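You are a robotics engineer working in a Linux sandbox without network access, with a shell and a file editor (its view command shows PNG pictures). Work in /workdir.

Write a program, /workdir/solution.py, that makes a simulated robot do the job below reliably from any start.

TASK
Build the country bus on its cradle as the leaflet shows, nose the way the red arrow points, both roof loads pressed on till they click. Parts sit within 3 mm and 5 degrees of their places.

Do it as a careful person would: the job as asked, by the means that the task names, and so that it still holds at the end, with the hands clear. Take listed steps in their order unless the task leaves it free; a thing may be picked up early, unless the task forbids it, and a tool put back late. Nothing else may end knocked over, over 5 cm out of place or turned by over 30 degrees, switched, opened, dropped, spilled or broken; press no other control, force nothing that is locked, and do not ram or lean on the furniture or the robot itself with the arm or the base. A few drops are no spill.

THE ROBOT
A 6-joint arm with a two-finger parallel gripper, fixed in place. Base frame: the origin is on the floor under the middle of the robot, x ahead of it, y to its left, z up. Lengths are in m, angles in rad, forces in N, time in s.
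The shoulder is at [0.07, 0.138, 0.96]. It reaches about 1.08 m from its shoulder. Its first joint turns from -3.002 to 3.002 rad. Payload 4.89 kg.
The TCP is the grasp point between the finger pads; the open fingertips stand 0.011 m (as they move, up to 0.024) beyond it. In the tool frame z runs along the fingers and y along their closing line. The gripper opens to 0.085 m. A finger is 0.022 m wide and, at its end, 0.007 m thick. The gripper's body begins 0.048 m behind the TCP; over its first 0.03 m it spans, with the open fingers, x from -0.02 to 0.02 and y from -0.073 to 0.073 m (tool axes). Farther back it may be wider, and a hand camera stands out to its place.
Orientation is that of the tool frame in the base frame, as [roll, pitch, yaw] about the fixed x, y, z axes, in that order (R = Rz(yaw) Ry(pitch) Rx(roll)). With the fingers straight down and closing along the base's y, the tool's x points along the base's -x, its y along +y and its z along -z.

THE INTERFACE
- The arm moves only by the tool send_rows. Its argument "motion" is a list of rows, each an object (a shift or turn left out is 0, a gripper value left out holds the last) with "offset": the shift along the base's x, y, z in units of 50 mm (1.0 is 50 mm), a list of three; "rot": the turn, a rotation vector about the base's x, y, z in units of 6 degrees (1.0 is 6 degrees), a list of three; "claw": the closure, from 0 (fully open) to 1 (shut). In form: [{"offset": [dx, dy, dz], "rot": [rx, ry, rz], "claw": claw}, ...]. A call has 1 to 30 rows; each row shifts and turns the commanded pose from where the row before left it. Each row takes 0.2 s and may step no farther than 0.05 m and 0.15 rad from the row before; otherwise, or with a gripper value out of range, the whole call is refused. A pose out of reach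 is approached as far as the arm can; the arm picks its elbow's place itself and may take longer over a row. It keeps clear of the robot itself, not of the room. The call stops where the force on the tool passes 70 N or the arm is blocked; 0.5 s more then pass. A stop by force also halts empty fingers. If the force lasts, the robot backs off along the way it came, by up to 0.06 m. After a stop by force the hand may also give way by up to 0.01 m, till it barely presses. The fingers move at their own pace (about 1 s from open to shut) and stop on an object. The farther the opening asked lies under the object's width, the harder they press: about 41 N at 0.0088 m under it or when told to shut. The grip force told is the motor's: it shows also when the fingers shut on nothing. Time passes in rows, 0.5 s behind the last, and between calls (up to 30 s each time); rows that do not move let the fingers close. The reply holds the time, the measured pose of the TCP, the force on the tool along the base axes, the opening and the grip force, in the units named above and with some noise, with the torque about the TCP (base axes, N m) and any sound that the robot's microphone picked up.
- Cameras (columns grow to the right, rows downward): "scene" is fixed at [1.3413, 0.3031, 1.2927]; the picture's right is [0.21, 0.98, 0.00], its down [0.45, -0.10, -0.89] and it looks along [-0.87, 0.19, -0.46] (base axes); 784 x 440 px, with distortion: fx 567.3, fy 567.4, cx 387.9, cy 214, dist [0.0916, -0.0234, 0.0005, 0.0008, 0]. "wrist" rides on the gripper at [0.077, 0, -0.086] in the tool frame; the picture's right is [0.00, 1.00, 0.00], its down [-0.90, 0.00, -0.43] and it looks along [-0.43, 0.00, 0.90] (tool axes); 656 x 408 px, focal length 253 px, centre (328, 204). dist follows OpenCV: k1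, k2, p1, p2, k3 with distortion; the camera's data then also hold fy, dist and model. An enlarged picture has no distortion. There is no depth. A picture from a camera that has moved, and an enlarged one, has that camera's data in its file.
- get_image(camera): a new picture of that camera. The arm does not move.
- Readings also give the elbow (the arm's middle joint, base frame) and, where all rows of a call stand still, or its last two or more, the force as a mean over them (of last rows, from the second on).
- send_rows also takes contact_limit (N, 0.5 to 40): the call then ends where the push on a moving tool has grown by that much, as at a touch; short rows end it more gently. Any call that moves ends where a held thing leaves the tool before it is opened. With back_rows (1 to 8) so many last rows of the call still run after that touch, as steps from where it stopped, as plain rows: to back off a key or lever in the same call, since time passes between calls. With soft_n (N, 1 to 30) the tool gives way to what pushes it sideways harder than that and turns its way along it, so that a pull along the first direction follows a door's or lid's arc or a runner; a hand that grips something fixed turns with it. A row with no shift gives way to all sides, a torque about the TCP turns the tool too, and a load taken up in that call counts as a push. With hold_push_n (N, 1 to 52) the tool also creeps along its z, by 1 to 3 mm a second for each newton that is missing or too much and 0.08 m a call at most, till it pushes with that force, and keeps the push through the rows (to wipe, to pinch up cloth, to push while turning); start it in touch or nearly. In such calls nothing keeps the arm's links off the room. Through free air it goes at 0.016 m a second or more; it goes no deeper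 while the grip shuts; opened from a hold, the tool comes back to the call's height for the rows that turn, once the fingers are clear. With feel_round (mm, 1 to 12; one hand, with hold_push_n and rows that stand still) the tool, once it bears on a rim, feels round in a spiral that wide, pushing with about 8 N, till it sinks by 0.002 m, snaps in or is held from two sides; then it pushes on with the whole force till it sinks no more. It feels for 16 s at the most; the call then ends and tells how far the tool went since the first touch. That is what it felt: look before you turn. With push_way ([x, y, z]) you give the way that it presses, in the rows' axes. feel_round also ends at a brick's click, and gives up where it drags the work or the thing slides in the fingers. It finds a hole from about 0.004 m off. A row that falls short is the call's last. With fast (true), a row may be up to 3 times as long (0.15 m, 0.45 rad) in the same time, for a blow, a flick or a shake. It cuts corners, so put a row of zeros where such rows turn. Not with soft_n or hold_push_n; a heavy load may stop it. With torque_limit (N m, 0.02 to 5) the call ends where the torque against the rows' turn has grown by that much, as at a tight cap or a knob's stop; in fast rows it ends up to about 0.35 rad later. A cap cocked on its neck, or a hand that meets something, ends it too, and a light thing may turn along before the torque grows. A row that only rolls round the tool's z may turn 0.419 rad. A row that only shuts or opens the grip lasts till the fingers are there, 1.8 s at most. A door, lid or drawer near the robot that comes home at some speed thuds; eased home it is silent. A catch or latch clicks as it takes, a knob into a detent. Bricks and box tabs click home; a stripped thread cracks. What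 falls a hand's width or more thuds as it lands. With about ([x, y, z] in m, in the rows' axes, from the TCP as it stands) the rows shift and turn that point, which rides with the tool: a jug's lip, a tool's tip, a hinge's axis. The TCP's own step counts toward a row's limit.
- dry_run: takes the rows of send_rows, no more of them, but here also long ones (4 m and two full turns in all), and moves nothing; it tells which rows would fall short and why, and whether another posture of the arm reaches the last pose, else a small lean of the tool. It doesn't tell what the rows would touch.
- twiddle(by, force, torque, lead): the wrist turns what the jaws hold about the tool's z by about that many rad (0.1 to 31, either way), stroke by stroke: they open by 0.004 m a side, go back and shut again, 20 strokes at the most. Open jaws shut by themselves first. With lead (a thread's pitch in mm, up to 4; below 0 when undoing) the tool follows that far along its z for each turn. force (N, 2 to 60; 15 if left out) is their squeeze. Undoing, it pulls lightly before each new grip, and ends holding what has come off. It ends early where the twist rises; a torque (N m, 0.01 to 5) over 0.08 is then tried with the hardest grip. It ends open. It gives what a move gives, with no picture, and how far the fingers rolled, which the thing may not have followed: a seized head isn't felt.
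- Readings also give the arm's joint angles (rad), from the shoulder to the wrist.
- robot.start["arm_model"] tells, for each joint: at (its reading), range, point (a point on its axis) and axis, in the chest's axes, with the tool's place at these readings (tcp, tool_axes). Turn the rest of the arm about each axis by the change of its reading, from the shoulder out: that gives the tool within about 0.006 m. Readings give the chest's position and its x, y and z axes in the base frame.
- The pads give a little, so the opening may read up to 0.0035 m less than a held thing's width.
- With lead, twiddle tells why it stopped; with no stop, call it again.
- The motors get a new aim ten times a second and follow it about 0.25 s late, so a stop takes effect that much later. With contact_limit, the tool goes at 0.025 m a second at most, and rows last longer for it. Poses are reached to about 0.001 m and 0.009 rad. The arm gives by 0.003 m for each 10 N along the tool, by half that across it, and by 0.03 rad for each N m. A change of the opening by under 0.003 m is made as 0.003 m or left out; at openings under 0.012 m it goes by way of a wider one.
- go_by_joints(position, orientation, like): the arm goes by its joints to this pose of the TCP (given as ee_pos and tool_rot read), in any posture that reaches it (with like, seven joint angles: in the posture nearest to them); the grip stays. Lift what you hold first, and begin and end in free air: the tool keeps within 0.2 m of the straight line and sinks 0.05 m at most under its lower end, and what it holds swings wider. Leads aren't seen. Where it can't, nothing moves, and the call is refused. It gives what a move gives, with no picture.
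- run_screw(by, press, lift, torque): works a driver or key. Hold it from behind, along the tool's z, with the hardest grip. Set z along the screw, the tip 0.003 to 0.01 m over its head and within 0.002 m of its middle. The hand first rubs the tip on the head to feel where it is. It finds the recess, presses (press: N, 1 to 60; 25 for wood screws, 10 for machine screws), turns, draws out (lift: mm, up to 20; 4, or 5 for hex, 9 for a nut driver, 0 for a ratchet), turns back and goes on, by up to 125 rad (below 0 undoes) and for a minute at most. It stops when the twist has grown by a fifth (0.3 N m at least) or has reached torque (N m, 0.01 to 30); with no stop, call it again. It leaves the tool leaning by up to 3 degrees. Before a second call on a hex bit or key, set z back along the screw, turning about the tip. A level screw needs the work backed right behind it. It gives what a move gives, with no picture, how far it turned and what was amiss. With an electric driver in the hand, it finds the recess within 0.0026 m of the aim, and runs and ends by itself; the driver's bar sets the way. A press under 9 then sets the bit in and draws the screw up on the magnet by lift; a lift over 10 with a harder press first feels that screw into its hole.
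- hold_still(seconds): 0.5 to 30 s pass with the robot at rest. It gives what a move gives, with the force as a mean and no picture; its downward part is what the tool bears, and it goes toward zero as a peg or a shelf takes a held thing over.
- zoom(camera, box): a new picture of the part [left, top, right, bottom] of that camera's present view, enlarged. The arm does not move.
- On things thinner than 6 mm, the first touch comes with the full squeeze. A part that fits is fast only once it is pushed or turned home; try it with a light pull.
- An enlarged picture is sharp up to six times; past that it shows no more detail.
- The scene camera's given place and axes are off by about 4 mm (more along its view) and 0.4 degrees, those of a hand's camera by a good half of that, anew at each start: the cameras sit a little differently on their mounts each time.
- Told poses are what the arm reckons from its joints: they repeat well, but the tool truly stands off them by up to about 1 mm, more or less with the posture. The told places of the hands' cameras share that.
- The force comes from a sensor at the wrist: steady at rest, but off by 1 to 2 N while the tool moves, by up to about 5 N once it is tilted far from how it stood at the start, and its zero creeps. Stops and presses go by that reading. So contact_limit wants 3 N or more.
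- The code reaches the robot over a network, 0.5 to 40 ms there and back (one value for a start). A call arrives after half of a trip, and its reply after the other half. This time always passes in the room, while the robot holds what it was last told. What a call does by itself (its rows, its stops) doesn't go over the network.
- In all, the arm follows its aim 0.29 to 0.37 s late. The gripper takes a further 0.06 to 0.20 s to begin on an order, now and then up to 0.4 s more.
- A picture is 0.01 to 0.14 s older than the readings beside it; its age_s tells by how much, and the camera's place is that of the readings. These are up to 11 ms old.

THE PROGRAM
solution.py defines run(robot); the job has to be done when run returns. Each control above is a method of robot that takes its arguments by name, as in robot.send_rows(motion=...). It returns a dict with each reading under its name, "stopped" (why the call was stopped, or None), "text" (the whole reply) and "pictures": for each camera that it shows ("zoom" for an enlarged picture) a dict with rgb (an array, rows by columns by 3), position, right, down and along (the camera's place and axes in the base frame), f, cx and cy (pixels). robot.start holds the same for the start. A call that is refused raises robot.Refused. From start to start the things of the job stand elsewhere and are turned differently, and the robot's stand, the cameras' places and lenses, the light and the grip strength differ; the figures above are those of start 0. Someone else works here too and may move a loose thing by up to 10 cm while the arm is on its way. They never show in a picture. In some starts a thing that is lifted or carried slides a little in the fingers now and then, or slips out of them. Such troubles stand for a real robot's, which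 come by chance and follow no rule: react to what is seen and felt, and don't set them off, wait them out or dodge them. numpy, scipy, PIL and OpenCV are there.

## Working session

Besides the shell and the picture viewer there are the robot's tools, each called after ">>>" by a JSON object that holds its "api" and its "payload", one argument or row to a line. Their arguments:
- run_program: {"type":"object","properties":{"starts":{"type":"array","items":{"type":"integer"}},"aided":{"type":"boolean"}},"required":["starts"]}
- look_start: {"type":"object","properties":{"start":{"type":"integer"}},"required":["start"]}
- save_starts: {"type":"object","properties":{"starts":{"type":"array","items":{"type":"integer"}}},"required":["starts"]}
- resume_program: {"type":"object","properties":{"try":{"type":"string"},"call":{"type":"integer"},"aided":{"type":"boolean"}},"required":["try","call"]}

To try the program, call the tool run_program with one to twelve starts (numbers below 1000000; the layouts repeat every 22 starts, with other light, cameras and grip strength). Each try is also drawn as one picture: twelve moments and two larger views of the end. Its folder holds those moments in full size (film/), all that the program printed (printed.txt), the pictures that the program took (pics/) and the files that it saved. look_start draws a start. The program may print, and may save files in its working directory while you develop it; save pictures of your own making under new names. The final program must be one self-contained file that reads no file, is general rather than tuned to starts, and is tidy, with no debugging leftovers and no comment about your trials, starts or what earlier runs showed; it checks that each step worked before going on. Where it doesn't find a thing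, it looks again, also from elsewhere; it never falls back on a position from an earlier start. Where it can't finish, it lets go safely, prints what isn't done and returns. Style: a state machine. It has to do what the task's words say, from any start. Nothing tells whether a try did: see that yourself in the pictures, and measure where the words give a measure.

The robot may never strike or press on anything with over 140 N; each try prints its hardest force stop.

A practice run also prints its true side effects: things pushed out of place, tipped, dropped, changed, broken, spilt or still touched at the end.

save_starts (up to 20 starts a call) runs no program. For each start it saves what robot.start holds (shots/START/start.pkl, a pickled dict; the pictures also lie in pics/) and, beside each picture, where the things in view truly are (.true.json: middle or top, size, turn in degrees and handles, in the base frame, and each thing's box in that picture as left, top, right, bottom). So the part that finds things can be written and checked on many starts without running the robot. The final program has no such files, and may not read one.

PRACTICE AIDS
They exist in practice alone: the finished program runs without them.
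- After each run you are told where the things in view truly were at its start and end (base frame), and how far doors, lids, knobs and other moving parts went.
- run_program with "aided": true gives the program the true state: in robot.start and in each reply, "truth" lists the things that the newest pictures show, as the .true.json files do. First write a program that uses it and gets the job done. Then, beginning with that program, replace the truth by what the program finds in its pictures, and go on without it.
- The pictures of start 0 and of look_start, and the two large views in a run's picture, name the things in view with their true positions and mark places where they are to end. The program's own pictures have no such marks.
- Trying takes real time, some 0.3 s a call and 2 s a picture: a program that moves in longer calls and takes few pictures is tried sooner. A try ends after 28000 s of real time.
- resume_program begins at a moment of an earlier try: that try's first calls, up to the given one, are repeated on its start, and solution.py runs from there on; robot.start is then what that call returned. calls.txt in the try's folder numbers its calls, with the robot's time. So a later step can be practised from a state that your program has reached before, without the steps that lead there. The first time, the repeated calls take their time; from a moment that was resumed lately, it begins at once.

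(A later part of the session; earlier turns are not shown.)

```bash
cd /workdir && cat src/10_geometry.py src/25_hand.py
```

```text
"""Builds the toy country bus on its cradle.

Every part has a small solid model. The wrist camera finds the parts by matching these models
to its pictures, a planner picks grips that are clear and in reach at both ends of the carry,
and each part is measured in the hand against its seat before it is pushed home by feel.
The job itself is the state machine in class Job at the end of the file.

Lengths are in m and poses are 4 x 4 matrices; only the models are written in mm.
"""
import itertools
from dataclasses import dataclass, field

import cv2
import numpy as np
from scipy import ndimage
from scipy.spatial import ConvexHull, cKDTree
from scipy.spatial.transform import Rotation

MM = 0.001
DEG = np.pi / 180
X, Y, Z = np.eye(3)


# ---------------------------------------------------------------- poses

def unit(v):
    return v / np.maximum(np.linalg.norm(v, axis=-1, keepdims=True), 1e-12)


def turn(rotvec):
    return cv2.Rodrigues(np.asarray(rotvec, float))[0]


def rotvec(R):
    return Rotation.from_matrix(R[:3, :3]).as_rotvec()


def pose(p=(0, 0, 0), R=None):
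    T = np.eye(4)
    T[:3, 3] = p
    if R is not None:
        T[:3, :3] = R
    return T


def inverse(T):
    return pose(-T[:3, :3].T @ T[:3, 3], T[:3, :3].T)


def apply(T, points):
    return points @ T[:3, :3].T + T[:3, 3]


def shifted(T, shift):
    return pose(T[:3, 3] + shift, T[:3, :3])


def nudged(T, delta):
    """T moved by delta: a shift and a turn about its own origin, both in base axes."""
    return pose(T[:3, 3] + delta[:3], turn(delta[3:]) @ T[:3, :3])


def difference(A, B):
    """The delta that takes pose B to pose A."""
    return np.r_[A[:3, 3] - B[:3, 3], rotvec(A[:3, :3] @ B[:3, :3].T)]


def align(a, b):
    """The smallest rotation that takes direction a to direction b."""
    axis = np.cross(a, b)
    if np.linalg.norm(axis) < 1e-9:
        axis = np.cross(a, X if abs(a[0]) < 0.9 else Y)
    return turn(unit(axis) * np.arccos(np.clip(np.dot(a, b), -1, 1)))


def norm(v):
    return float(np.linalg.norm(v))


# ---------------------------------------------------------------- solid models

class Solid:
    """A convex piece of a model, given by its corners (m)."""

    def __init__(self, corners, colour, rounded=False):
        self.corners, self.colour, self.rounded = np.asarray(corners, float), colour, rounded
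        hull = ConvexHull(self.corners)
        _, first, face = np.unique(np.round(hull.equations, 6) + 0.0, axis=0,
                                   return_index=True, return_inverse=True)
        self.hull, self.face, self.planes = hull, face.ravel(), hull.equations[first]
        self.centre = (self.corners.min(0) + self.corners.max(0)) / 2
        self.radius = np.linalg.norm(self.corners - self.centre, axis=1).max()

    def depth(self, points):
        """How far the points lie outside (negative: inside)."""
        return (points @ self.planes[:, :3].T + self.planes[:, 3]).max(1)

    def hides(self, eye, points):
        """Which of the points this piece hides from the eye."""
        start = self.planes[:, :3] @ eye + self.planes[:, 3] + 0.12 * MM
        rate = (points - eye) @ self.planes[:, :3].T
        rate[np.abs(rate) < 1e-12] = 1e-12
        t = -start / rate
        enter = np.where(rate < 0, t, 0).max(1)
        leave = np.where(rate > 0, t, 1).min(1)
        return enter < leave

    def edges(self):
        """Each edge as its two ends and the normals of the two faces that meet in it."""
        for i, neighbours in enumerate(self.hull.neighbors):
            for k, j in enumerate(neighbours):
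                if i < j and self.face[i] != self.face[j]:
                    a, b = self.corners[np.delete(self.hull.simplices[i], k)]
                    yield a, b, self.planes[self.face[i], :3], self.planes[self.face[j], :3]

    def skin(self, step):
        """Points spread over the faces, with their normals."""
        for plane in self.planes:
            normal = plane[:3]
            u = unit(np.cross(normal, X if abs(normal[0]) < 0.7 else Y))
            axes = np.array([u, np.cross(normal, u)])
            flat = self.corners[np.abs(self.corners @ normal + plane[3]) < 1e-6] @ axes.T
            if np.ptp(flat, axis=0).prod() < step * step / 2:
                continue
            grid = np.array(list(itertools.product(*map(spread, flat.min(0), flat.max(0), [step] * 2))))
            points = grid @ axes - plane[3] * normal
            points = points[self.depth(points) < 1e-6]
            yield points, np.tile(normal, (len(points), 1))


def spread(low, high, step):
    """The middles of equal cells of about that step between low and high."""
    n = max(1, int(round((high - low) / step)))
    return low + (np.arange(n) + 0.5) * (high - low) / n


def spans(*sizes):
    """Each size as (low, high); a single number stands for a span that is centred on zero."""
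    return [(-s / 2, s / 2) if np.isscalar(s) else tuple(sorted(s)) for s in sizes]


def box(x, y, z, colour, top=0.0, foot=0.0, rounded=0.0):
    """A block in mm, chamfered round its top or foot, or with all its edges rounded."""
    bounds, corners = np.array(spans(x, y, z), float), []
    for corner in itertools.product(*bounds):
        inward = np.sign(bounds.mean(1) - corner)
        if rounded:
            corners += [corner + inward * rounded * (1 - axis) for axis in (X, Y, Z)]
        else:
            corners += [corner + inward * (foot if inward[2] > 0 else top) * axes for axes in (X + Y, Z)]
    return [Solid(np.unique(corners, axis=0) * MM, colour, bool(rounded))]


def pocketed(x, y, z, colour, pockets):
    """A block with square pockets (each three spans) cut from it, as a list of plain blocks."""
    blocks = [spans(x, y, z)]
    for pocket in pockets:
        pocket, rest = spans(*pocket), []
        for block in blocks:
            if any(b[1] <= p[0] or b[0] >= p[1] for b, p in zip(block, pocket)):
                rest.append(block)
                continue
            for k in (2, 1, 0):
                (low, high), (start, end) = block[k], pocket[k]
                for span in ((low, start), (end, high)):
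                    if span[1] > span[0]:
                        rest.append(block[:k] + [span] + block[k + 1:])
                block = block[:k] + [(max(low, start), min(high, end))] + block[k + 1:]
        blocks = rest
    return [solid for block in blocks for solid in box(*block, colour)]


class Lathe:
    """A turned piece: its outline is a list of (height, radius) in mm along the axis."""

    def __init__(self, outline, colour, axis=Z, at=(0, 0, 0), rounded=False):
        self.outline, self.colour, self.rounded = np.array(outline, float) * MM, colour, rounded
        self.frame = pose(np.array(at, float) * MM, align(Z, axis))
        self.bands = [(a, b) for a, b in zip(self.outline, self.outline[1:]) if b[0] > a[0]]

    def ring(self, height, radius, count):
        angles = np.arange(count) * 2 * np.pi / count
        out = np.c_[np.cos(angles), np.sin(angles), np.zeros(count)]
        return apply(self.frame, out * radius + Z * height), out @ self.frame[:3, :3].T

    def solids(self):
        return [Solid(np.vstack([self.ring(*a, 16)[0], self.ring(*b, 16)[0]]), self.colour)
                for a, b in self.bands]

    def rims(self, step):
        """Samples of the circular edges: points, tangents and the two faces' normals."""
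        axis = self.frame[:3, 2]
        closed = np.vstack([[self.outline[0, 0], 0], self.outline, [self.outline[-1, 0], 0]])
        slopes = unit(np.diff(closed, axis=0))
        for (height, radius), before, after in zip(self.outline, slopes, slopes[1:]):
            points, out = self.ring(height, radius, max(10, int(2 * np.pi * radius / step)))
            yield (points, np.cross(axis, out),
                   out * before[0] - axis * before[1], out * after[0] - axis * after[1])

    def limbs(self, eye, step):
        """Samples of the outline that the eye sees along the sides: points and tangents."""
        eye = apply(inverse(self.frame), eye)
        away, bearing = np.hypot(eye[0], eye[1]), np.arctan2(eye[1], eye[0])
        for (h0, r0), (h1, r1) in self.bands:
            slope = (r1 - r0) / (h1 - h0)
            cosine = (r0 + slope * (eye[2] - h0)) / max(away, 1e-9)
            if abs(cosine) >= 1:
                continue
            h = spread(h0, h1, step / np.hypot(1, slope))[:, None]
            for angle in bearing + np.arccos(cosine) * np.array([-1, 1]):
                out = np.array([np.cos(angle), np.sin(angle), 0])
                points = apply(self.frame, out * (r0 + slope * (h - h0)) + Z * h)
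                yield points, np.tile(self.frame[:3, :3] @ unit(Z + slope * out), (len(h), 1))


@dataclass
class Print:
    """A flat convex mark on a face: its corners in mm, the face's normal and its colour."""
    corners: list
    normal: np.ndarray
    colour: str


class Model:
    """A rigid shape with samples of its edges and of its surface."""

    def __init__(self, pieces, step=2.0):
        self.step = step * MM
        self.lathes = [p for p in pieces if isinstance(p, Lathe)]
        blocks = [p for p in pieces if isinstance(p, Solid)]
        prints = [p for p in pieces if isinstance(p, Print)]
        self.solids = blocks + [s for lathe in self.lathes for s in lathe.solids()]
        corners = np.vstack([s.corners for s in self.solids])
        self.corners = corners[ConvexHull(corners).vertices]
        self.centre = (corners.min(0) + corners.max(0)) / 2
        self.radius = np.linalg.norm(corners - self.centre, axis=1).max()
        self._sample_edges(blocks, prints)
        self._sample_skin(prints)

    def _colour_at(self, points):
        colours = np.full(len(points), "", "U8")
        for solid in self.solids:
            colours[solid.depth(points) < 0] = solid.colour
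        return colours

    def _line(self, a, b, *normals):
        points = a + spread(0, 1, self.step / norm(b - a))[:, None] * (b - a)
        return [points] + [np.tile(v, (len(points), 1)) for v in (unit(b - a), *normals)]

    def _sample_edges(self, blocks, prints):
        rows, probe = [], 0.25 * MM
        for piece in blocks + self.lathes:
            if isinstance(piece, Lathe):
                lines = list(piece.rims(self.step))
            else:
                lines = [self._line(*e) for e in piece.edges() if norm(e[0] - e[1]) > self.step]
            p, tangent, a, b = (np.vstack(column) for column in zip(*lines))
            cosine = (a * b).sum(1, keepdims=True)
            over_a = self._colour_at(p + probe * (a - unit(b - a * cosine)))
            over_b = self._colour_at(p + probe * (b - unit(a - b * cosine)))
            open_corner = self._colour_at(p + probe * (a + b)) == ""
            flush = open_corner & ((over_a == piece.colour) | (over_b == piece.colour))
            keep = ((over_a == "") | (over_b == "")) & ~flush
            rows.append(np.c_[p, tangent, a, b, np.full(len(p), piece.rounded)][keep])
        for mark in prints:
            corners = np.array(mark.corners, float) * MM
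            for a, b in zip(corners, np.roll(corners, 1, 0)):
                line = self._line(a, b, mark.normal, mark.normal)
                rows.append(np.c_[np.hstack(line), np.zeros(len(line[0]))])
        self.edge_rows = np.vstack(rows)

    def _sample_skin(self, prints):
        rows = [(p, n, np.full(len(p), s.colour, "U8")) for s in self.solids for p, n in s.skin(1.5 * self.step)]
        points, normals, colours = (np.concatenate(column) for column in zip(*rows))
        for mark in prints:
            corners = np.array(mark.corners, float) * MM
            slab = Solid(np.vstack([corners - mark.normal * MM, corners + mark.normal * MM]), mark.colour)
            colours[slab.depth(points) < 0] = mark.colour
        bare = self._colour_at(points + normals * 0.2 * MM) == ""
        self.skin, self.skin_normals, self.skin_colours = points[bare], normals[bare], colours[bare]
        self.cloud = np.vstack([self.skin, self.edge_rows[::2, :3]])

    def outline(self, eye):
        """The edge samples that face the eye: points, tangents and whether they are on the rim."""
        rows = self.edge_rows
        view = unit(eye - rows[:, :3])
        a, b = (view * rows[:, 6:9]).sum(1), (view * rows[:, 9:12]).sum(1)
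        rim = np.minimum(a, b) < 0.05
        keep = (np.maximum(a, b) > 0.05) & (rim | (rows[:, 12] == 0))
        points, tangents, rims = [rows[keep, :3]], [rows[keep, 3:6]], [rim[keep]]
        for lathe in self.lathes:
            for p, tangent in lathe.limbs(eye, self.step):
                points.append(p)
                tangents.append(tangent)
                rims.append(np.ones(len(p), bool))
        return np.vstack(points), np.vstack(tangents), np.concatenate(rims)


def hidden_by(solids, T, eye, points):
    """Which of the points the solids, standing at pose T, hide from the eye."""
    back = inverse(T)
    eye, points = apply(back, eye), apply(back, points)
    rays = unit(points - eye)
    hidden = np.zeros(len(points), bool)
    for solid in solids:
        to = solid.centre - eye
        near = np.flatnonzero((to @ to - (rays @ to) ** 2 < solid.radius ** 2) & ~hidden)
        if len(near):
            hidden[near] = solid.hides(eye, points[near])
    return hidden


# ---------------------------------------------------------------- the hand's shape

FULL_OPENING = 85 * MM
LENS = pose((0.077, 0, -0.086), np.array([Y, unit(np.array([-0.903, 0, -0.43])), unit(np.array([-0.43, 0, 0.903]))]).T)


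def tip_reach(opening):
    """How far the fingertips stand beyond the TCP; they swing on 57 mm links."""
    return 24.2 * MM - 57 * MM + np.sqrt((57 * MM) ** 2 - (opening / 2 - 6 * MM) ** 2)


class HandShape:
    """The gripper's convex pieces in the tool frame at one opening."""
    known = {}

    def __init__(self, opening):
        w, e = opening / 2 / MM, tip_reach(opening) / MM
        sections = [(11, [(w, e), (w + 7, e), (w + 7, e - 38), (w, e - 38)]),
                    (8, [(w + 7, e - 5), (w + 13, e - 6), (w + 15, e - 38), (w + 7, e - 38)]),
                    (14, [(w + 1, e - 38), (w + 16, e - 33), (w + 36, e - 43), (w + 39, e - 60), (w + 1, e - 60)]),
                    (20, [(w + 1, e - 40), (w + 20, e - 40), (w + 39, e - 56), (75, -75), (75, -105), (6, -105), (6, -80)])]
        sides = [[Solid(np.array([(x, side * y, z) for x in (-half, half) for y, z in section]) * MM, "black")
                  for side in (-1, 1)] for half, section in sections]
        self.pads = sides[0]
        self.solids = [s for pair in sides for s in pair] + box(40, 50, (-105, -48), "black")
        self.housing = (Lathe([(-185, 41), (-78, 41)], "black").solids()
                        + box((-54, -25), 40, (-135, -72), "black")
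                        + box((25, 112), 42, (-130, -72), "black"))
        self.corners = np.vstack([s.corners for s in self.solids + self.housing])
        self.centre, self.radius = np.array([0, 0, -0.05]), 0.11

    @classmethod
    def at(cls, opening):
        key = int(round(np.clip(opening, 0, FULL_OPENING) / MM))
        if key not in cls.known:
            cls.known[key] = cls(key * MM)
        return cls.known[key]
```

```bash
cd /workdir && cat src/30_vision.py
```

```text
# ---------------------------------------------------------------- pictures and pose fitting

@dataclass(eq=False)
class Body:
    """A model at a pose."""
    model: Model
    T: np.ndarray

    def cloud(self):
        return apply(self.T, self.model.cloud)

    def middle(self):
        return apply(self.T, self.model.centre)


class Shot:
    """One standpoint of a camera. Its slip is how far it truly stands off its told place."""

    def __init__(self, mount=None, hand=()):
        self.mount = np.eye(4) if mount is None else mount
        self.hand = list(hand)
        self.slip = np.zeros(6)
        self.pictures = []


class Picture:
    def __init__(self, data, shot):
        self.shot, self.f, self.centre = shot, data["f"], np.array([data["cx"], data["cy"]])
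        self.rgb = np.ascontiguousarray(data["rgb"], np.uint8)
        if data.get("dist") is not None:
            K = np.array([[self.f, 0, data["cx"]], [0, data.get("fy", self.f), data["cy"]], [0, 0, 1]])
            self.rgb = cv2.undistort(self.rgb, K, np.array(data["dist"], float))
        axes = Rotation.from_matrix(np.array([data["right"], data["down"], data["along"]]).T)
        self.told = pose(data["position"], axes.as_matrix())
        self.size = np.array(self.rgb.shape[1::-1])
        self._slopes = None
        shot.pictures.append(self)

    def camera(self):
        return nudged(self.told @ self.shot.mount, self.shot.slip)

    def project(self, points):
        """The points' pixels and depths."""
        q = apply(inverse(self.camera()), points)
        depth = np.maximum(q[..., 2], 1e-3)
        return q[..., :2] / depth[..., None] * self.f + self.centre, depth

    def rays(self, pixels):
        flat = (np.asarray(pixels, float) - self.centre) / self.f
        return np.concatenate([flat, np.ones_like(flat[..., :1])], -1) @ self.camera()[:3, :3].T

    def shows(self, pixels, margin=3):
        return ((pixels > margin) & (pixels < self.size - 1 - margin)).all(-1)

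    def slopes(self):
        """The colour gradients across and down, on a scale that lifts the dark tones."""
        if self._slopes is None:
            tone = cv2.GaussianBlur((self.rgb.astype(np.float32) / 255 + 0.02) ** 0.7, (0, 0), 0.9)
            self._slopes = [cv2.Scharr(tone, -1, dx, 1 - dx, scale=1 / 32) for dx in (1, 0)]
        return self._slopes


def sample(image, pixels):
    """The image's values at a 2-d array of pixel positions, given from the picture's corner."""
    return cv2.remap(image, (pixels - 0.5).astype(np.float32), None, cv2.INTER_LINEAR)


def in_sight(picture, points, bodies):
    """Which of the points are in the picture and hidden by none of the bodies."""
    eye = picture.camera()[:3, 3]
    seen = picture.shows(picture.project(points)[0])
    for body in list(bodies) + picture.shot.hand:
        which = np.flatnonzero(seen)
        to = body.middle() - eye
        if len(which) and (to @ to - (unit(points[which] - eye) @ to) ** 2).min() < body.model.radius ** 2:
            seen[which] = ~hidden_by(body.model.solids, body.T, eye, points[which])
    return seen


def visible_edges(picture, body, others):
    """The body's edge samples in the picture: points, normals in the picture and rim flags."""
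    eye = picture.camera()[:3, 3]
    points, tangents, rim = body.model.outline(apply(inverse(body.T), eye))
    points, tangents = apply(body.T, points), tangents @ body.T[:3, :3].T
    keep = np.abs((unit(points - eye) * tangents).sum(1)) < 0.95
    keep[keep] = in_sight(picture, points[keep], [body] + [b for b in others if b is not body])
    points, tangents = points[keep], tangents[keep]
    along = unit(picture.project(points + tangents * 0.1 * MM)[0] - picture.project(points)[0])
    return points, along[:, ::-1] * [-1, 1], rim[keep]


EDGE_CONTRAST = 0.012


class Match:
    """The edges that a picture shows near a body's own edges."""

    def __init__(self, picture, body, others, reach):
        self.picture, self.body = picture, body
        self.points, normals, self.rim = visible_edges(picture, body, others)
        self.count = len(self.points)
        if not self.count:
            return
        pixels, depth = picture.project(self.points)
        self.pixel = depth / picture.f
        span = int(np.clip(reach / np.median(self.pixel), 3, 60)) + 1
        line = pixels[:, None] + normals[:, None] * np.arange(-span, span + 1)[:, None]
        side = normals[:, None, ::-1] * [-1.5, 1.5]
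        gx, gy = (sum(sample(g, line + k * side) for k in (-1, 0, 1)) / 3 for g in picture.slopes())
        nx, ny = normals[:, 0, None, None], normals[:, 1, None, None]
        response = np.linalg.norm(gx * nx + gy * ny, axis=2) - 0.7 * np.linalg.norm(gy * nx - gx * ny, axis=2)
        before, here, after = response[:, :-2], response[:, 1:-1], response[:, 2:]
        peaks = np.where((here > before) & (here >= after), np.maximum(here, 0), 0)
        where = np.arange(1 - span, span) + 0.5 * (before - after) / np.minimum(before + after - 2 * here, -1e-9)
        best = np.argsort(-peaks, axis=1)[:, :5]
        height = np.take_along_axis(peaks, best, 1)
        self.strength = height ** 2 / (height ** 2 + EDGE_CONTRAST ** 2)
        self.offsets = np.where(height > 0, np.take_along_axis(where, best, 1), 0) * self.pixel[:, None]
        flat = (pixels - picture.centre) / picture.f
        self.across = np.c_[normals, -(normals * flat).sum(1)] @ picture.camera()[:3, :3].T

    def jacobian(self, pivot):
        return np.c_[self.across, np.cross(self.points - pivot, self.across)]

    def pull(self, moved, blur):
        """For each sample, the offset of the edge that it belongs to and a weight."""
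        blur = np.maximum(blur, 0.8 * self.pixel)[:, None]
        like = self.strength * np.exp(-0.5 * ((self.offsets - moved[:, None]) / blur) ** 2)
        total = like.sum(1) + 1e-12
        noise = np.hypot(0.6 * MM, 1.5 * self.pixel) * np.sqrt(2 * MM / self.body.model.step)
        return (like * self.offsets).sum(1) / total, total / (total + 0.15) / noise ** 2

    def found(self):
        """For each sample, how surely the picture has an edge right there."""
        close = np.abs(self.offsets) < np.maximum(0.5 * MM, 1.1 * self.pixel)[:, None]
        return (self.strength * close).max(1)


def leeway(shift, angle, R=None):
    """The information matrix of a pose that is known to these sigmas, in the axes R."""
    axes = np.kron(np.eye(2), np.eye(3) if R is None else R[:3, :3])
    return axes @ np.diag(np.r_[np.broadcast_to(shift, 3), np.broadcast_to(angle, 3)] ** -2.0) @ axes.T


def fit(shots, loose, fixed=(), others=(), reach=2 * MM, slip=None, mount=None):
    """Moves the loose bodies till their edges lie on those in the shots' pictures.

    loose maps each body to the leeway of its present pose. The fixed bodies are matched but stay
    put; the others only hide things. With slip or mount (leeways) each shot's standpoint, or the
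    camera's place on the hand, is fitted too.
    """
    index = {item: 6 * k for k, item in enumerate(list(loose) + (list(shots) if slip is not None else []))}
    size = 6 * len(index) + 6
    prior = np.zeros((size, size))
    for item, k in index.items():
        prior[k:k + 6, k:k + 6] = loose.get(item, slip)
    prior[-6:, -6:] = leeway(1e-7, 1e-7) if mount is None else mount
    scene = list(dict.fromkeys([*loose, *fixed, *others]))
    total = np.zeros(size)
    blurs = [reach]
    while blurs[-1] > 0.25 * MM:
        blurs.append(max(blurs[-1] * 0.5, 0.25 * MM))
    for blur in blurs:
        terms = []
        for picture in (p for shot in shots for p in shot.pictures):
            camera = picture.camera()
            for body in [*loose, *fixed]:
                match = Match(picture, body, scene, 2.5 * blur + 0.5 * MM)
                if not match.count:
                    continue
                J = np.zeros((match.count, size))
                by_camera = -match.jacobian(camera[:3, 3])
                J[:, -6:] = by_camera @ np.kron(np.eye(2), camera[:3, :3])
                if body in index:
                    J[:, index[body]:index[body] + 6] = match.jacobian(body.T[:3, 3])
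                if picture.shot in index:
                    J[:, index[picture.shot]:index[picture.shot] + 6] = by_camera
                terms.append((match, J))
        step = np.zeros(size)
        for share in (1.0, 1.0, 0.85, 0.85, 0.7, 0.7, 0.6, 0.6):
            H, g = prior.copy(), -prior @ total
            for match, J in terms:
                offset, weight = match.pull(J @ step, blur * share)
                H += J.T @ (J * weight[:, None])
                g += J.T @ (weight * offset)
            step = np.linalg.solve(H, g)
        total += step
        for item, k in index.items():
            if item in loose:
                item.T = nudged(item.T, step[k:k + 6])
            else:
                item.slip = item.slip + step[k:k + 6]
        if mount is not None:
            shots[0].mount[:] = shots[0].mount @ nudged(np.eye(4), step[-6:])


def edge_support(shots, body, others):
    """The share of the body's visible outline that the pictures bear out, and its length."""
    found, weights = [], []
    for picture in (p for shot in shots for p in shot.pictures):
        match = Match(picture, body, others, MM)
        if match.count:
            found.append(match.found())
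            weights.append(np.where(match.rim, 1.0, 0.4))
    if not found:
        return 0.0, 0.0
    weights = np.concatenate(weights)
    return float(np.concatenate(found) @ weights / weights.sum()), len(weights) * body.model.step
```

```bash
cd /workdir && cat tmp/pm.py && cat tmp/params.json && cat tmp/dims.py && cat dev.py
```

```text
def build(name,v):
    if name=='cradle':
        pz=v('pz',10); bz=v('bz',26); ay=v('ay',-43)
        return Model(box(v('px',270),v('py',110),(0,pz),'wood',rounded=.6)+box(v('bx',210),v('by',28),(pz-1,bz),'wood',rounded=.5)
            +box((v('k0',-30),v('k1',30)),v('ky',14),(bz-2,v('kz',31)),'wood',top=1.3)
            +[Print([(v('a0',35),ay-v('aw',3.2),pz),(v('a1',80.6),ay-v('aw',3.3),pz),(v('a1',82),ay+v('aw',3.3),pz),(v('a0',36),ay+v('aw',3.3),pz)],Z,'arrow'),
              Print([(v('a1',82),ay-v('ah',9),pz),(v('a2',105),ay,pz),(v('a1',82),ay+v('ah',9),pz)],Z,'arrow')]
            +[Lathe([(pz-1,v('sr',3.3)),(pz+v('sh',.4),v('sr',3.5))],'silver',at=(i*v('sx',126),j*v('sy',46),0)) for i in(-1,1) for j in(-1,1)],4)
    if name=='chassis':
        h=v('h',30.5); L=v('L',230); W=v('W',35); sz=v('sz',7)
        return Model(box(L,W,(0,sz),'black')+box((-L/2,v('s0',-71.4)),W,(sz,h),'black',top=1.3)+box((v('s1',-64.2),v('s2',81.9)),W,(sz,h),'black',top=1.3)
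            +pocketed((v('s3',89.1),L/2),W,(sz,h),'black',[((97,120),v('hy',16.5),(v('hz0',11.5),v('hz1',21)))])
            +box((v('t0',-56),v('t1',-6)),v('ty',16),(h-2,v('tz',36)),'wood',top=1.3)+box((v('u0',64.8),v('u1',78.8)),v('uy',22),(h-2,v('tz',38)),'wood',top=1.3),3)
    if name=='wheel set':
        a,b,r,c=v('a',18.3),v('b',28.7),v('r',18.5),v('c',2); hr=v('hr',9.5); hh=v('hh',.3)
        return Model([Lathe([(-a,v('ar',3)),(a,v('ar',3))],'silver',Y)]+[Lathe([(a,r-v('c2',2)),(a+c,r),(b-c,r),(b,r-v('c2',2))],'black',s*Y) for s in(-1,1)]+[Lathe([(a-hh,hr),(b+hh,hr)],'hub',s*Y) for s in(-1,1)])
    if name=='bumper':
        return Model(box((0,v('t',8)),v('W',56),(0,v('H',14)),'silver',rounded=1.0)+box((v('p',-17.4),2),v('py',14),(0,v('pz1',8)),'wood',rounded=.6))
    if name=='bonnet':
        L=v('L',54)
        return Model(box(L,v('W',40),(0,v('H',28)),'red')+[q for s in(-1,1) for q in box((v('m0',-24),v('m1',22)),(s*v('my0',20),s*v('my1',29)),(v('mz0',0),v('mz1',7.5)),'yellow',rounded=1.9)]
           +[Print([(L/2,-v('gy',9.4),v('g0',4)),(L/2,v('gy',10),v('g0',4)),(L/2,v('gy',10),v('g1',24)),(L/2,-v('gy',10),v('g1',24))],X,'grille')])
    if name=='body':
        d=v('d',19); W=v('W',58); wi=v('wi',25); py=v('py',47.2); L=v('L',178); f=v('f',9); pw=v('pw',23.4)/2; ew=v('ew',13.2)/2; c=v('c',41.5); e=v('e',79)
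        xs=[(pw,c-pw),(c+pw,e-ew),(e+ew,L/2)]
        pr=[]
        for s in(-1,1):
            pr+=[Print([(x,s*W/2,z) for x,z in((-86,z0),(86,z0),(86,z0+2),(-86,z0+2))],s*Y,'any') for z0 in(v('z0',2.2),v('z1',25.4))]
            zc=v('zc',14.8); hw=v('hw',16.6); hh=v('hh',9)
            pr+=[Print([(k*v('dx',34.4)+x,s*W/2,zc+z) for x,z in((-hw,0),(0,-hh),(hw,0),(0,hh))],s*Y,'any') for k in range(-2,3)]
        return Model(box(L,W,(0,f),'blue')+[q for s in(-1,1) for x in xs for q in box((s*x[0],s*x[1]),52,(f,d),'blue',top=1.3)]
              +[q for s in(-1,1) for q in box(L-3,(s*py/2,s*27),(f,d),'blue',top=1.3)+box(L,(s*wi,s*W/2),(f,v('H',30)),'blue',rounded=.5)]+pr,3)
    if name=='bench':
        x=v('L',22)/2; h=v('h',18.5)
        return Model(box(2*x,v('W',46),(0,h),'orange',rounded=.6)+box((-x,v('x1',-5)),v('W',46),(h-1.5,v('H',42)),'orange',rounded=.6))
    if name=='windscreen':
        t=v('t',12)/2
        return Model(box(2*t,v('W',46),(0,v('H',68)),'yellow',top=1.3,foot=.8)+[Print([(s*t,k*y,z) for y,z in((v('y0',1.3),v('z0',35.8)),(v('y1',19.3),v('z0',38)),(v('y1',19.5),v('z1',58.7)),(v('y0',1.5),v('z1',60)))],s*X,'glass') for s in(-1,1) for k in(-1,1)])
    if name=='tail board':
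        t=v('t',12)/2; r=v('r',3.4)
        return Model(box(2*t,v('W',46),(0,v('H',68)),'green',top=1.3,foot=.8)+[Lathe([(t-1,r),(v('p',23)-1,r),(v('p',23),r-1)],'wood',-X,(0,0,v('pz',29.6))),
             Print([(-t,y,z) for y,z in((-v('y1',21),v('z0',49.6)),(v('y1',20),v('z0',48)),(v('y1',20),v('z1',61.7)),(-v('y1',20),v('z1',63)))],-X,'any')])
    if name=='spare wheel':
        t=v('t',12)/2; r=v('r',15.7)
        return Model([Lathe([(-t,r),(t,r)],'black',X),Lathe([(-t-v('hh',.2),v('hr',9)),(t+v('hh',.3),v('hr',8))],'hub',X),Lathe([(-t-v('hh',.3)-.05,v('ir',4.1)),(t+v('hh',.3)+.05,v('ir',3.7))],'any',X)],1.5)
    if name=='roof':
        h=v('h',12)
        return Model(box(v('L',188),v('W',58),(0,h),'cream')+[q for s in(-1,1) for q in box((v('r0',-90.5),v('r1',70.5)),(s*v('ry0',24.2),s*v('ry1',28.4)),(h-1,v('rz',18)),'red',rounded=.6)]
          +box((v('b0',82.2),v('b1',88.2)),v('by',49),(h-1,v('bz',26)),'red',rounded=.8)+[Lathe([(h-1,v('r'+k,r)),(v('z'+k,22)-1,v('r'+k,r)),(v('z'+k,22),v('r'+k,r)-.9)],'wood',at=(v('x'+k,x),0,0)) for k,r,x in(('a',4.7,-40),('b',3,30))],3)
    if name=='churn':
        return Model([Lathe([(0,v('r0',13)),(v('h1',19.5),v('r0',13)),(v('h2',28),v('r2',8.2)),(v('h3',31.7),v('r2',8)),(v('h3',31.5),v('r3',10)),(v('H',35),v('r3',9.7))],'silver')],1.5)
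    if name=='sack':
        return Model([Lathe([(0,v('r0',15)),(3,v('r1',16.8)),(10,v('r2',17.6)),(18,v('r3',17.3)),(24,v('r4',15)),(27.5,v('r45',11)),(29,v('r5',6.5)),(v('H',35),v('r6',9))],'tan',rounded=True),Lathe([(v('g0',9),v('gr',17.8)),(v('g1',13.5),v('gr',18.1))],'green')],1.5)
    if name=='rack':
        return Model(pocketed((v('x0',-17),v('x1',143)),v('W',64),(0,v('h',16)),'wood',[((c-v('pw',15)/2,c+v('pw',15)/2),w,(6,40)) for c,w in((0,v('w0',49.5)),(v('c1',70),v('w0',49)),(v('c2',124),v('w2',35.5)))]),4)
{"chassis": {"h": 30.76995650445767, "L": 230, "W": 34.87416465709279, "sz": 6.635702663678937, "s0": -71.71365609014975, "s1": -64.38836427356664, "s2": 81.47767290257475, "s3": 88.85759956870126, "hy": 18.57504906290897, "hz0": 13.143009048114761, "hz1": 19.421966464612993, "t0": -56.13923692473036, "t1": -5.901900346848466, "ty": 16.100740539942656, "tz": 35.966487394616735, "u0": 64.03499646892475, "u1": 79.85923433438029, "uy": 25.08545976617019}, "wheel set": {"a": 19.015687091619274, "b": 29.030755585152658, "r": 19.901824742060242, "c": 1.983726199937491, "hr": 10.113042724589528, "hh": 0.13664474528260764, "ar": 2.980485625492741, "c2": 1.9994239295249123}, "bumper": {"t": 8.203499258145403, "W": 56, "H": 13.963002532657951, "p": -16.919496357428887, "py": 14.298233897382145, "pz1": 7.69619232961659}, "bonnet": {"L": 54, "W": 39.77181439295395, "H": 27.688085701047235, "m0": -23.836293066296605, "m1": 21.795048074956902, "my0": 20.583445451066957, "my1": 28.844605891837947, "mz0": 0.020079067466823766, "mz1": 7.348356520952527, "gy": 9.385660555581532, "g0": 2.2301354040901424, "g1": 23.00723251710729}, "body": {"d": 19.191701754830056, "W": 57.81000625565858, "wi": 25.109057800584395, "py": 47.1133623862741, "L": 178, "f": 9.413163384025054, "pw":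 22.945711496940614, "ew": 12.779828168944723, "c": 41.98077908492238, "e": 78.99020310034513, "z0": 2.019973616305232, "z1": 25.16912077549797, "zc": 14.543425185589554, "hw": 17.25683058074158, "hh": 8.888820019589605, "dx": 34.40677881662261, "H": 29.932676591759787}, "bench": {"L": 22.117241475327333, "h": 18.39400627324188, "W": 46, "x1": -5.375778663664045, "H": 42}, "windscreen": {"t": 12.022121600785669, "W": 46, "H": 68, "y0": 1.320685096891014, "z0": 34.21740836740363, "y1": 19.355530103255944, "z1": 57.245666159223035}, "tail board": {"t": 11.98538735691348, "r": 3.4727620477390615, "W": 46, "H": 68, "p": 23.00892643965109, "pz": 28.141372804442792, "y1": 21.080333124157978, "z0": 48.30267160946004, "z1": 60.2913279246295}, "spare wheel": {"t": 12.034027223736299, "r": 15.898320210761565, "hh": 0.22914185291185732, "hr": 9.097208803631371, "ir": 4.1409680593044715}, "roof": {"h": 11.449699256524323, "L": 188, "W": 58, "r0": -90.00449266205447, "r1": 69.75274217075001, "ry0": 24.036804173016506, "ry1": 27.965621120684393, "rz": 17.345305321340145, "b0": 82.2760981133061, "b1": 87.97103870900509, "by": 47.000006417567576, "bz": 25.454959117999707, "ra": 4.948160319090539, "za": 21.357076529258332, "xa": -40.12429791523049, "rb": 2.9238810173782244, "zb": 21.439311085014154, "xb": 29.894353418990807}, "churn": {"r0": 12.99493819719311, "h1": 20.139484880471592, "h2": 28.61744824128686, "r2": 6.876970940322446, "h3": 32.03514438075307, "r3": 9.970865517348107, "H": 35.118712964752206}, "sack": {"r0": 15.67830736907379, "r1": 17.863155238685184, "r2": 18.277716812917376, "r3": 18.043055121031763, "r4": 14.079813388048926, "r45": 11.219888286733987, "r5": 6.264850151184019, "H": 33.46566125042784, "r6": 8.993563845038636, "g0": 8.521364126097092, "gr": 18.310580434158105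, "g1": 12.477468179208802}, "cradle": {"pz": 10.408856860204345, "bz": 26.235920418676493, "ay": -42.96812782276806, "px": 268.918009528187, "py": 109.21808716542994, "bx": 209.4779296527733, "by": 27.67820094410099, "k0": -29.668289479342853, "k1": 30.023130170671035, "ky": 14.00661963819386, "kz": 32.187115876016634, "a0": 35.041248521062236, "aw": 3.174272799785287, "a1": 80.64492620531082, "ah": 8.993654719414579, "a2": 105.1334370588646, "sr": 3.1843502484977173, "sh": 0.34839950778657935, "sx": 125.94099536725939, "sy": 46.05576315214378}, "rack": {"x0": -17.045015168662417, "x1": 142.60022689669017, "W": 64.00920111530698, "h": 15.57835655280494, "w0": 49.99189588021978, "c1": 70.23235455738363, "c2": 123.92661591396549, "w2": 35.93742080233245, "pw": 14.229729878997727}}import pickle,sys,json,os
for f in ('src/10_geometry.py','src/25_hand.py','src/30_vision.py','tmp/pm.py'): exec(open(f).read())
sys.path.insert(0,'tmp'); from show import sheet
PF='tmp/params.json'; P=json.load(open(PF)) if os.path.exists(PF) else {}
def mk(name,over={}):
    d=P.setdefault(name,{})
    return build(name,lambda k,x: over.get(k,d.setdefault(k,x)))
NAMES={'bus chassis':'chassis','wheel set':'wheel set','bus bumper':'bumper','bus bonnet':'bonnet','bus body':'body','bus bench':'bench','windscreen panel':'windscreen','tail board':'tail board','spare wheel':'spare wheel','bus roof':'roof','toy milk churn':'churn','toy coffee sack':'sack'}
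M={n:mk(n) for n in list(NAMES.values())+['cradle','rack']}
def truth_pose(t,m):
    R=turn(Z*t['yaw']*DEG)
    if t['name']=='toy milk churn': R=R@turn(Y*90*DEG)
    return pose(np.array(t['centre'])-R@m.centre,R)
def load(run,start):
    S=pickle.load(open(f'runs/{run}/x.pkl','rb')); mount=np.eye(4)
    T=[t for t in S[0]['truth'] if t['name'] in NAMES]
    B=[Body(M[NAMES[t['name']]],truth_pose(t,M[NAMES[t['name']]])) for t in T]
    for b,t in zip(B,T): b.name=NAMES[t['name']]
    ws=[b for b in B if b.name=='windscreen'][0].T[:3,3]
    B+=[Body(M['cradle'],pose((ws[0]-0.198,ws[1]+0.01,0.74))),Body(M['rack'],pose((ws[0],ws[1],0.74)))]; B[-2].name='cradle'; B[-1].name='rack'
    for b in B: b.shots=[]
    for p in S:
        if p['tag'][2]=='scene': continue
        sh=Shot(mount,[Body(HandShape.at(0.085),pose(*p['ee']))]); Picture(p,sh); B[p['tag'][1]].shots.append(sh)
    return B,mount
def overlay(pic,bodies,others,flip=True):
    im=(255*(pic.rgb[:,:,::-1]/255.)**0.75).astype(np.uint8).copy()
    for b in bodies:
        m=Match(pic,b,others,MM)
        if not m.count: continue
        for u,f in zip(pic.project(m.points)[0]-0.5,m.found()): cv2.circle(im,tuple(int(round(a*8)) for a in u),10,(0,255,0) if f>0.4 else (0,0,255),-1,cv2.LINE_AA,3)
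    return im[::-1,::-1].copy() if flip else im
FIXED={'chassis':'L','body':'L','roof':'L W','bench':'W H','windscreen':'W H','tail board':'W H','bumper':'W','bonnet':'L'}
def loadall():
    D=pickle.load(open('tmp/poses.pkl','rb')); R={}
    for run in D:
        B,mount=load(run,0); mount[:]=D[run][1]
        for b,T in zip(B,D[run][0]): b.T=T
        R[run]=(B,mount)
    return R
def saveall(R):
    pickle.dump({k:([b.T for b in B],m) for k,(B,m) in R.items()},open('tmp/poses.pkl','wb')); json.dump(P,open(PF,'w'))
def fitdims(name,R,blurs=(1.0,0.6,0.35,0.25),sig=1.0,fixed=''):
    keys=[k for k in P[name] if k not in (FIXED.get(name,'')+' '+fixed).split()]
    inst=[(b,B) for B,_ in R.values() for b in B if b.name==name]
    shots=[s for b,_ in inst for s in b.shots]
    n=len(keys); size=n+6*len(inst)+6*len(shots)
    for blur in blurs:
        blur*=MM
        pert=[mk(name,{k:P[name][k]+0.04}) for k in keys]
        terms=[]; prior=np.zeros((size,size)); prior[:n,:n]=np.eye(n)/(sig*MM)**2; tot=np.zeros(size)
        for i,(b,B) in enumerate(inst):
            o=n+6*i; prior[o:o+6,o:o+6]=leeway([3*MM,3*MM,0.03*MM],[.1*DEG,.1*DEG,3*DEG])
            tot[o+2]=apply(b.T,b.model.corners)[:,2].min()-(0.746 if name=='windscreen' else 0.74)
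            for s in b.shots:
                q=n+6*len(inst)+6*shots.index(s); prior[q:q+6,q:q+6]=leeway(0.4*MM,0.05*DEG); tot[q:q+6]=s.slip
                pic=s.pictures[0]; m=Match(pic,b,B,2.5*blur+0.5*MM)
                if not m.count: continue
                J=np.zeros((m.count,size)); J[:,o:o+6]=m.jacobian(b.T[:3,3]); J[:,q:q+6]=-m.jacobian(pic.camera()[:3,3])
                eye=apply(inverse(b.T),pic.camera()[:3,3]); loc=apply(inverse(b.T),m.points); acr=m.across@b.T[:3,:3]
                p0,t0,_=b.model.outline(eye); tt=t0[cKDTree(p0).query(loc)[1]]
                ft=lambda p,t: np.c_[p,(t[:,:,None]*t[:,None,:]).reshape(-1,9)*0.01]
                for j,pm in enumerate(pert):
                    p1,t1,_=pm.outline(eye); dd,ii=cKDTree(ft(p1,t1)).query(ft(loc,tt))
                    d=((p1[ii]-loc)*acr).sum(1)/(0.04*MM); J[:,j]=np.where((dd<0.15*MM),d,0)
                terms.append((m,J))
        step=np.zeros(size)
        for share in (1,1,1,.9,.9,.8,.8,.7,.7,.6,.6):
            H,g=prior.copy(),-prior@tot
            for m,J in terms:
                off,w=m.pull(J@step,blur*share); w=w*4; H+=J.T@(J*w[:,None]); g+=J.T@(w*off)
            step=np.linalg.solve(H,g)
        for j,k in enumerate(keys):
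            P[name][k]+=step[j]/MM
            if k in('b','kb','tb','pb','c','c2','mb','hh','sh') and name!='body' and name!='rack': P[name][k]=max(P[name][k],0.1)
        M[name]=mk(name)
        for i,(b,B) in enumerate(inst): b.T=nudged(b.T,step[n+6*i:n+6*i+6]); b.model=M[name]
        for i,s in enumerate(shots): s.slip=s.slip+step[n+6*len(inst)+6*i:][:6]
    print(name,[round(edge_support(b.shots,b,B)[0],2) for b,B in inst],' '.join(f'{k}={v:.1f}' for k,v in P[name].items()),flush=True)
def sheetfor(R,names,run,out,cols=4,w=392,per=2):
    ims=[]
    for name in names:
        B=R[run][0]; b=[b for b in B if b.name==name][0]
        ims+=[overlay(s.pictures[0],[b],B) for s in b.shots[:per+1] ][-per:]
    sheet(ims,out,cols,w)
import numpy as np, cv2, pickle, time
from scipy.spatial.transform import Rotation as Ro
def Rz(a): return Ro.from_euler('z',a).as_matrix()
def Ry(a): return Ro.from_euler('y',a).as_matrix()
def Rx(a): return Ro.from_euler('x',a).as_matrix()
DOWN=np.diag([-1.,1,-1])
CP=np.array([0.077,0,-0.086]); CA=np.array([-0.43,0,0.903])
class A:
    def __init__(s,robot):
        s.r=robot; s.up(robot.start); s.shots=[]
    def up(s,d):
        s.d=d; s.p=np.array(d['ee_pos']); s.R=Ro.from_euler('xyz',d['tool_rot']).as_matrix(); s.q=np.array(d['joint angles']); return d
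    def go(s,p,R=None,claw=None,step=0.045,**kw):
        R=s.R if R is None else R
        dp=np.array(p)-s.p; rv=Ro.from_matrix(R@s.R.T).as_rotvec()
        n=int(max(1,np.ceil(np.linalg.norm(dp)/step),np.ceil(np.linalg.norm(rv)/0.14)))
        row={'offset':list(dp/n/0.05),'rot':list(rv/n/np.radians(6))}
        if claw is not None: row['claw']=claw
        while n>0:
            d=s.up(s.r.send_rows(motion=[row]*min(n,30),**kw)); n-=30
            if d['stopped']: print('STOP',d['stopped']); break
        return d
    def view(s,target,yaw,pitch,dist):
        # pitch: lean of the tool about its y; yaw: 0 = tool x along -x
        R=Rz(yaw)@Ry(pitch)@DOWN
        return np.array(target)-R@(CP+CA*dist),R
    def zoom(s,target,half,tag,cam='wrist',d0=None):
        if cam=='wrist':
            pos=s.p+s.R@CP; ri=s.R[:,1]; al=s.R@CA; dn=np.cross(al,ri); f,cx,cy,W,H=253.3,328,204,656,408
        else:
            c=s.r.start['pictures']['scene'] if d0 is None else d0; pos=c['position'];ri=c['right'];dn=c['down'];al=c['along'];f,cx,cy,W,H=c['f'],c['cx'],c['cy'],784,440
        v=np.array(target)-pos; z=v@al; u=cx+f*(v@ri)/z; w=cy+f*(v@dn)/z; h=f*half/z
        box=[int(max(0,u-h*W/H)),int(max(0,w-h)),int(min(W,u+h*W/H)),int(min(H,w+h))]
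        d=s.r.zoom(camera=cam,box=box); pic=d['pictures']['zoom']; pic['tag']=tag; pic['ee']=(s.p.copy(),s.R.copy()); pic['truth']=d.get('truth'); s.shots.append(pic); return d
    def save(s,n): pickle.dump(s.shots,open(n,'wb'))
```

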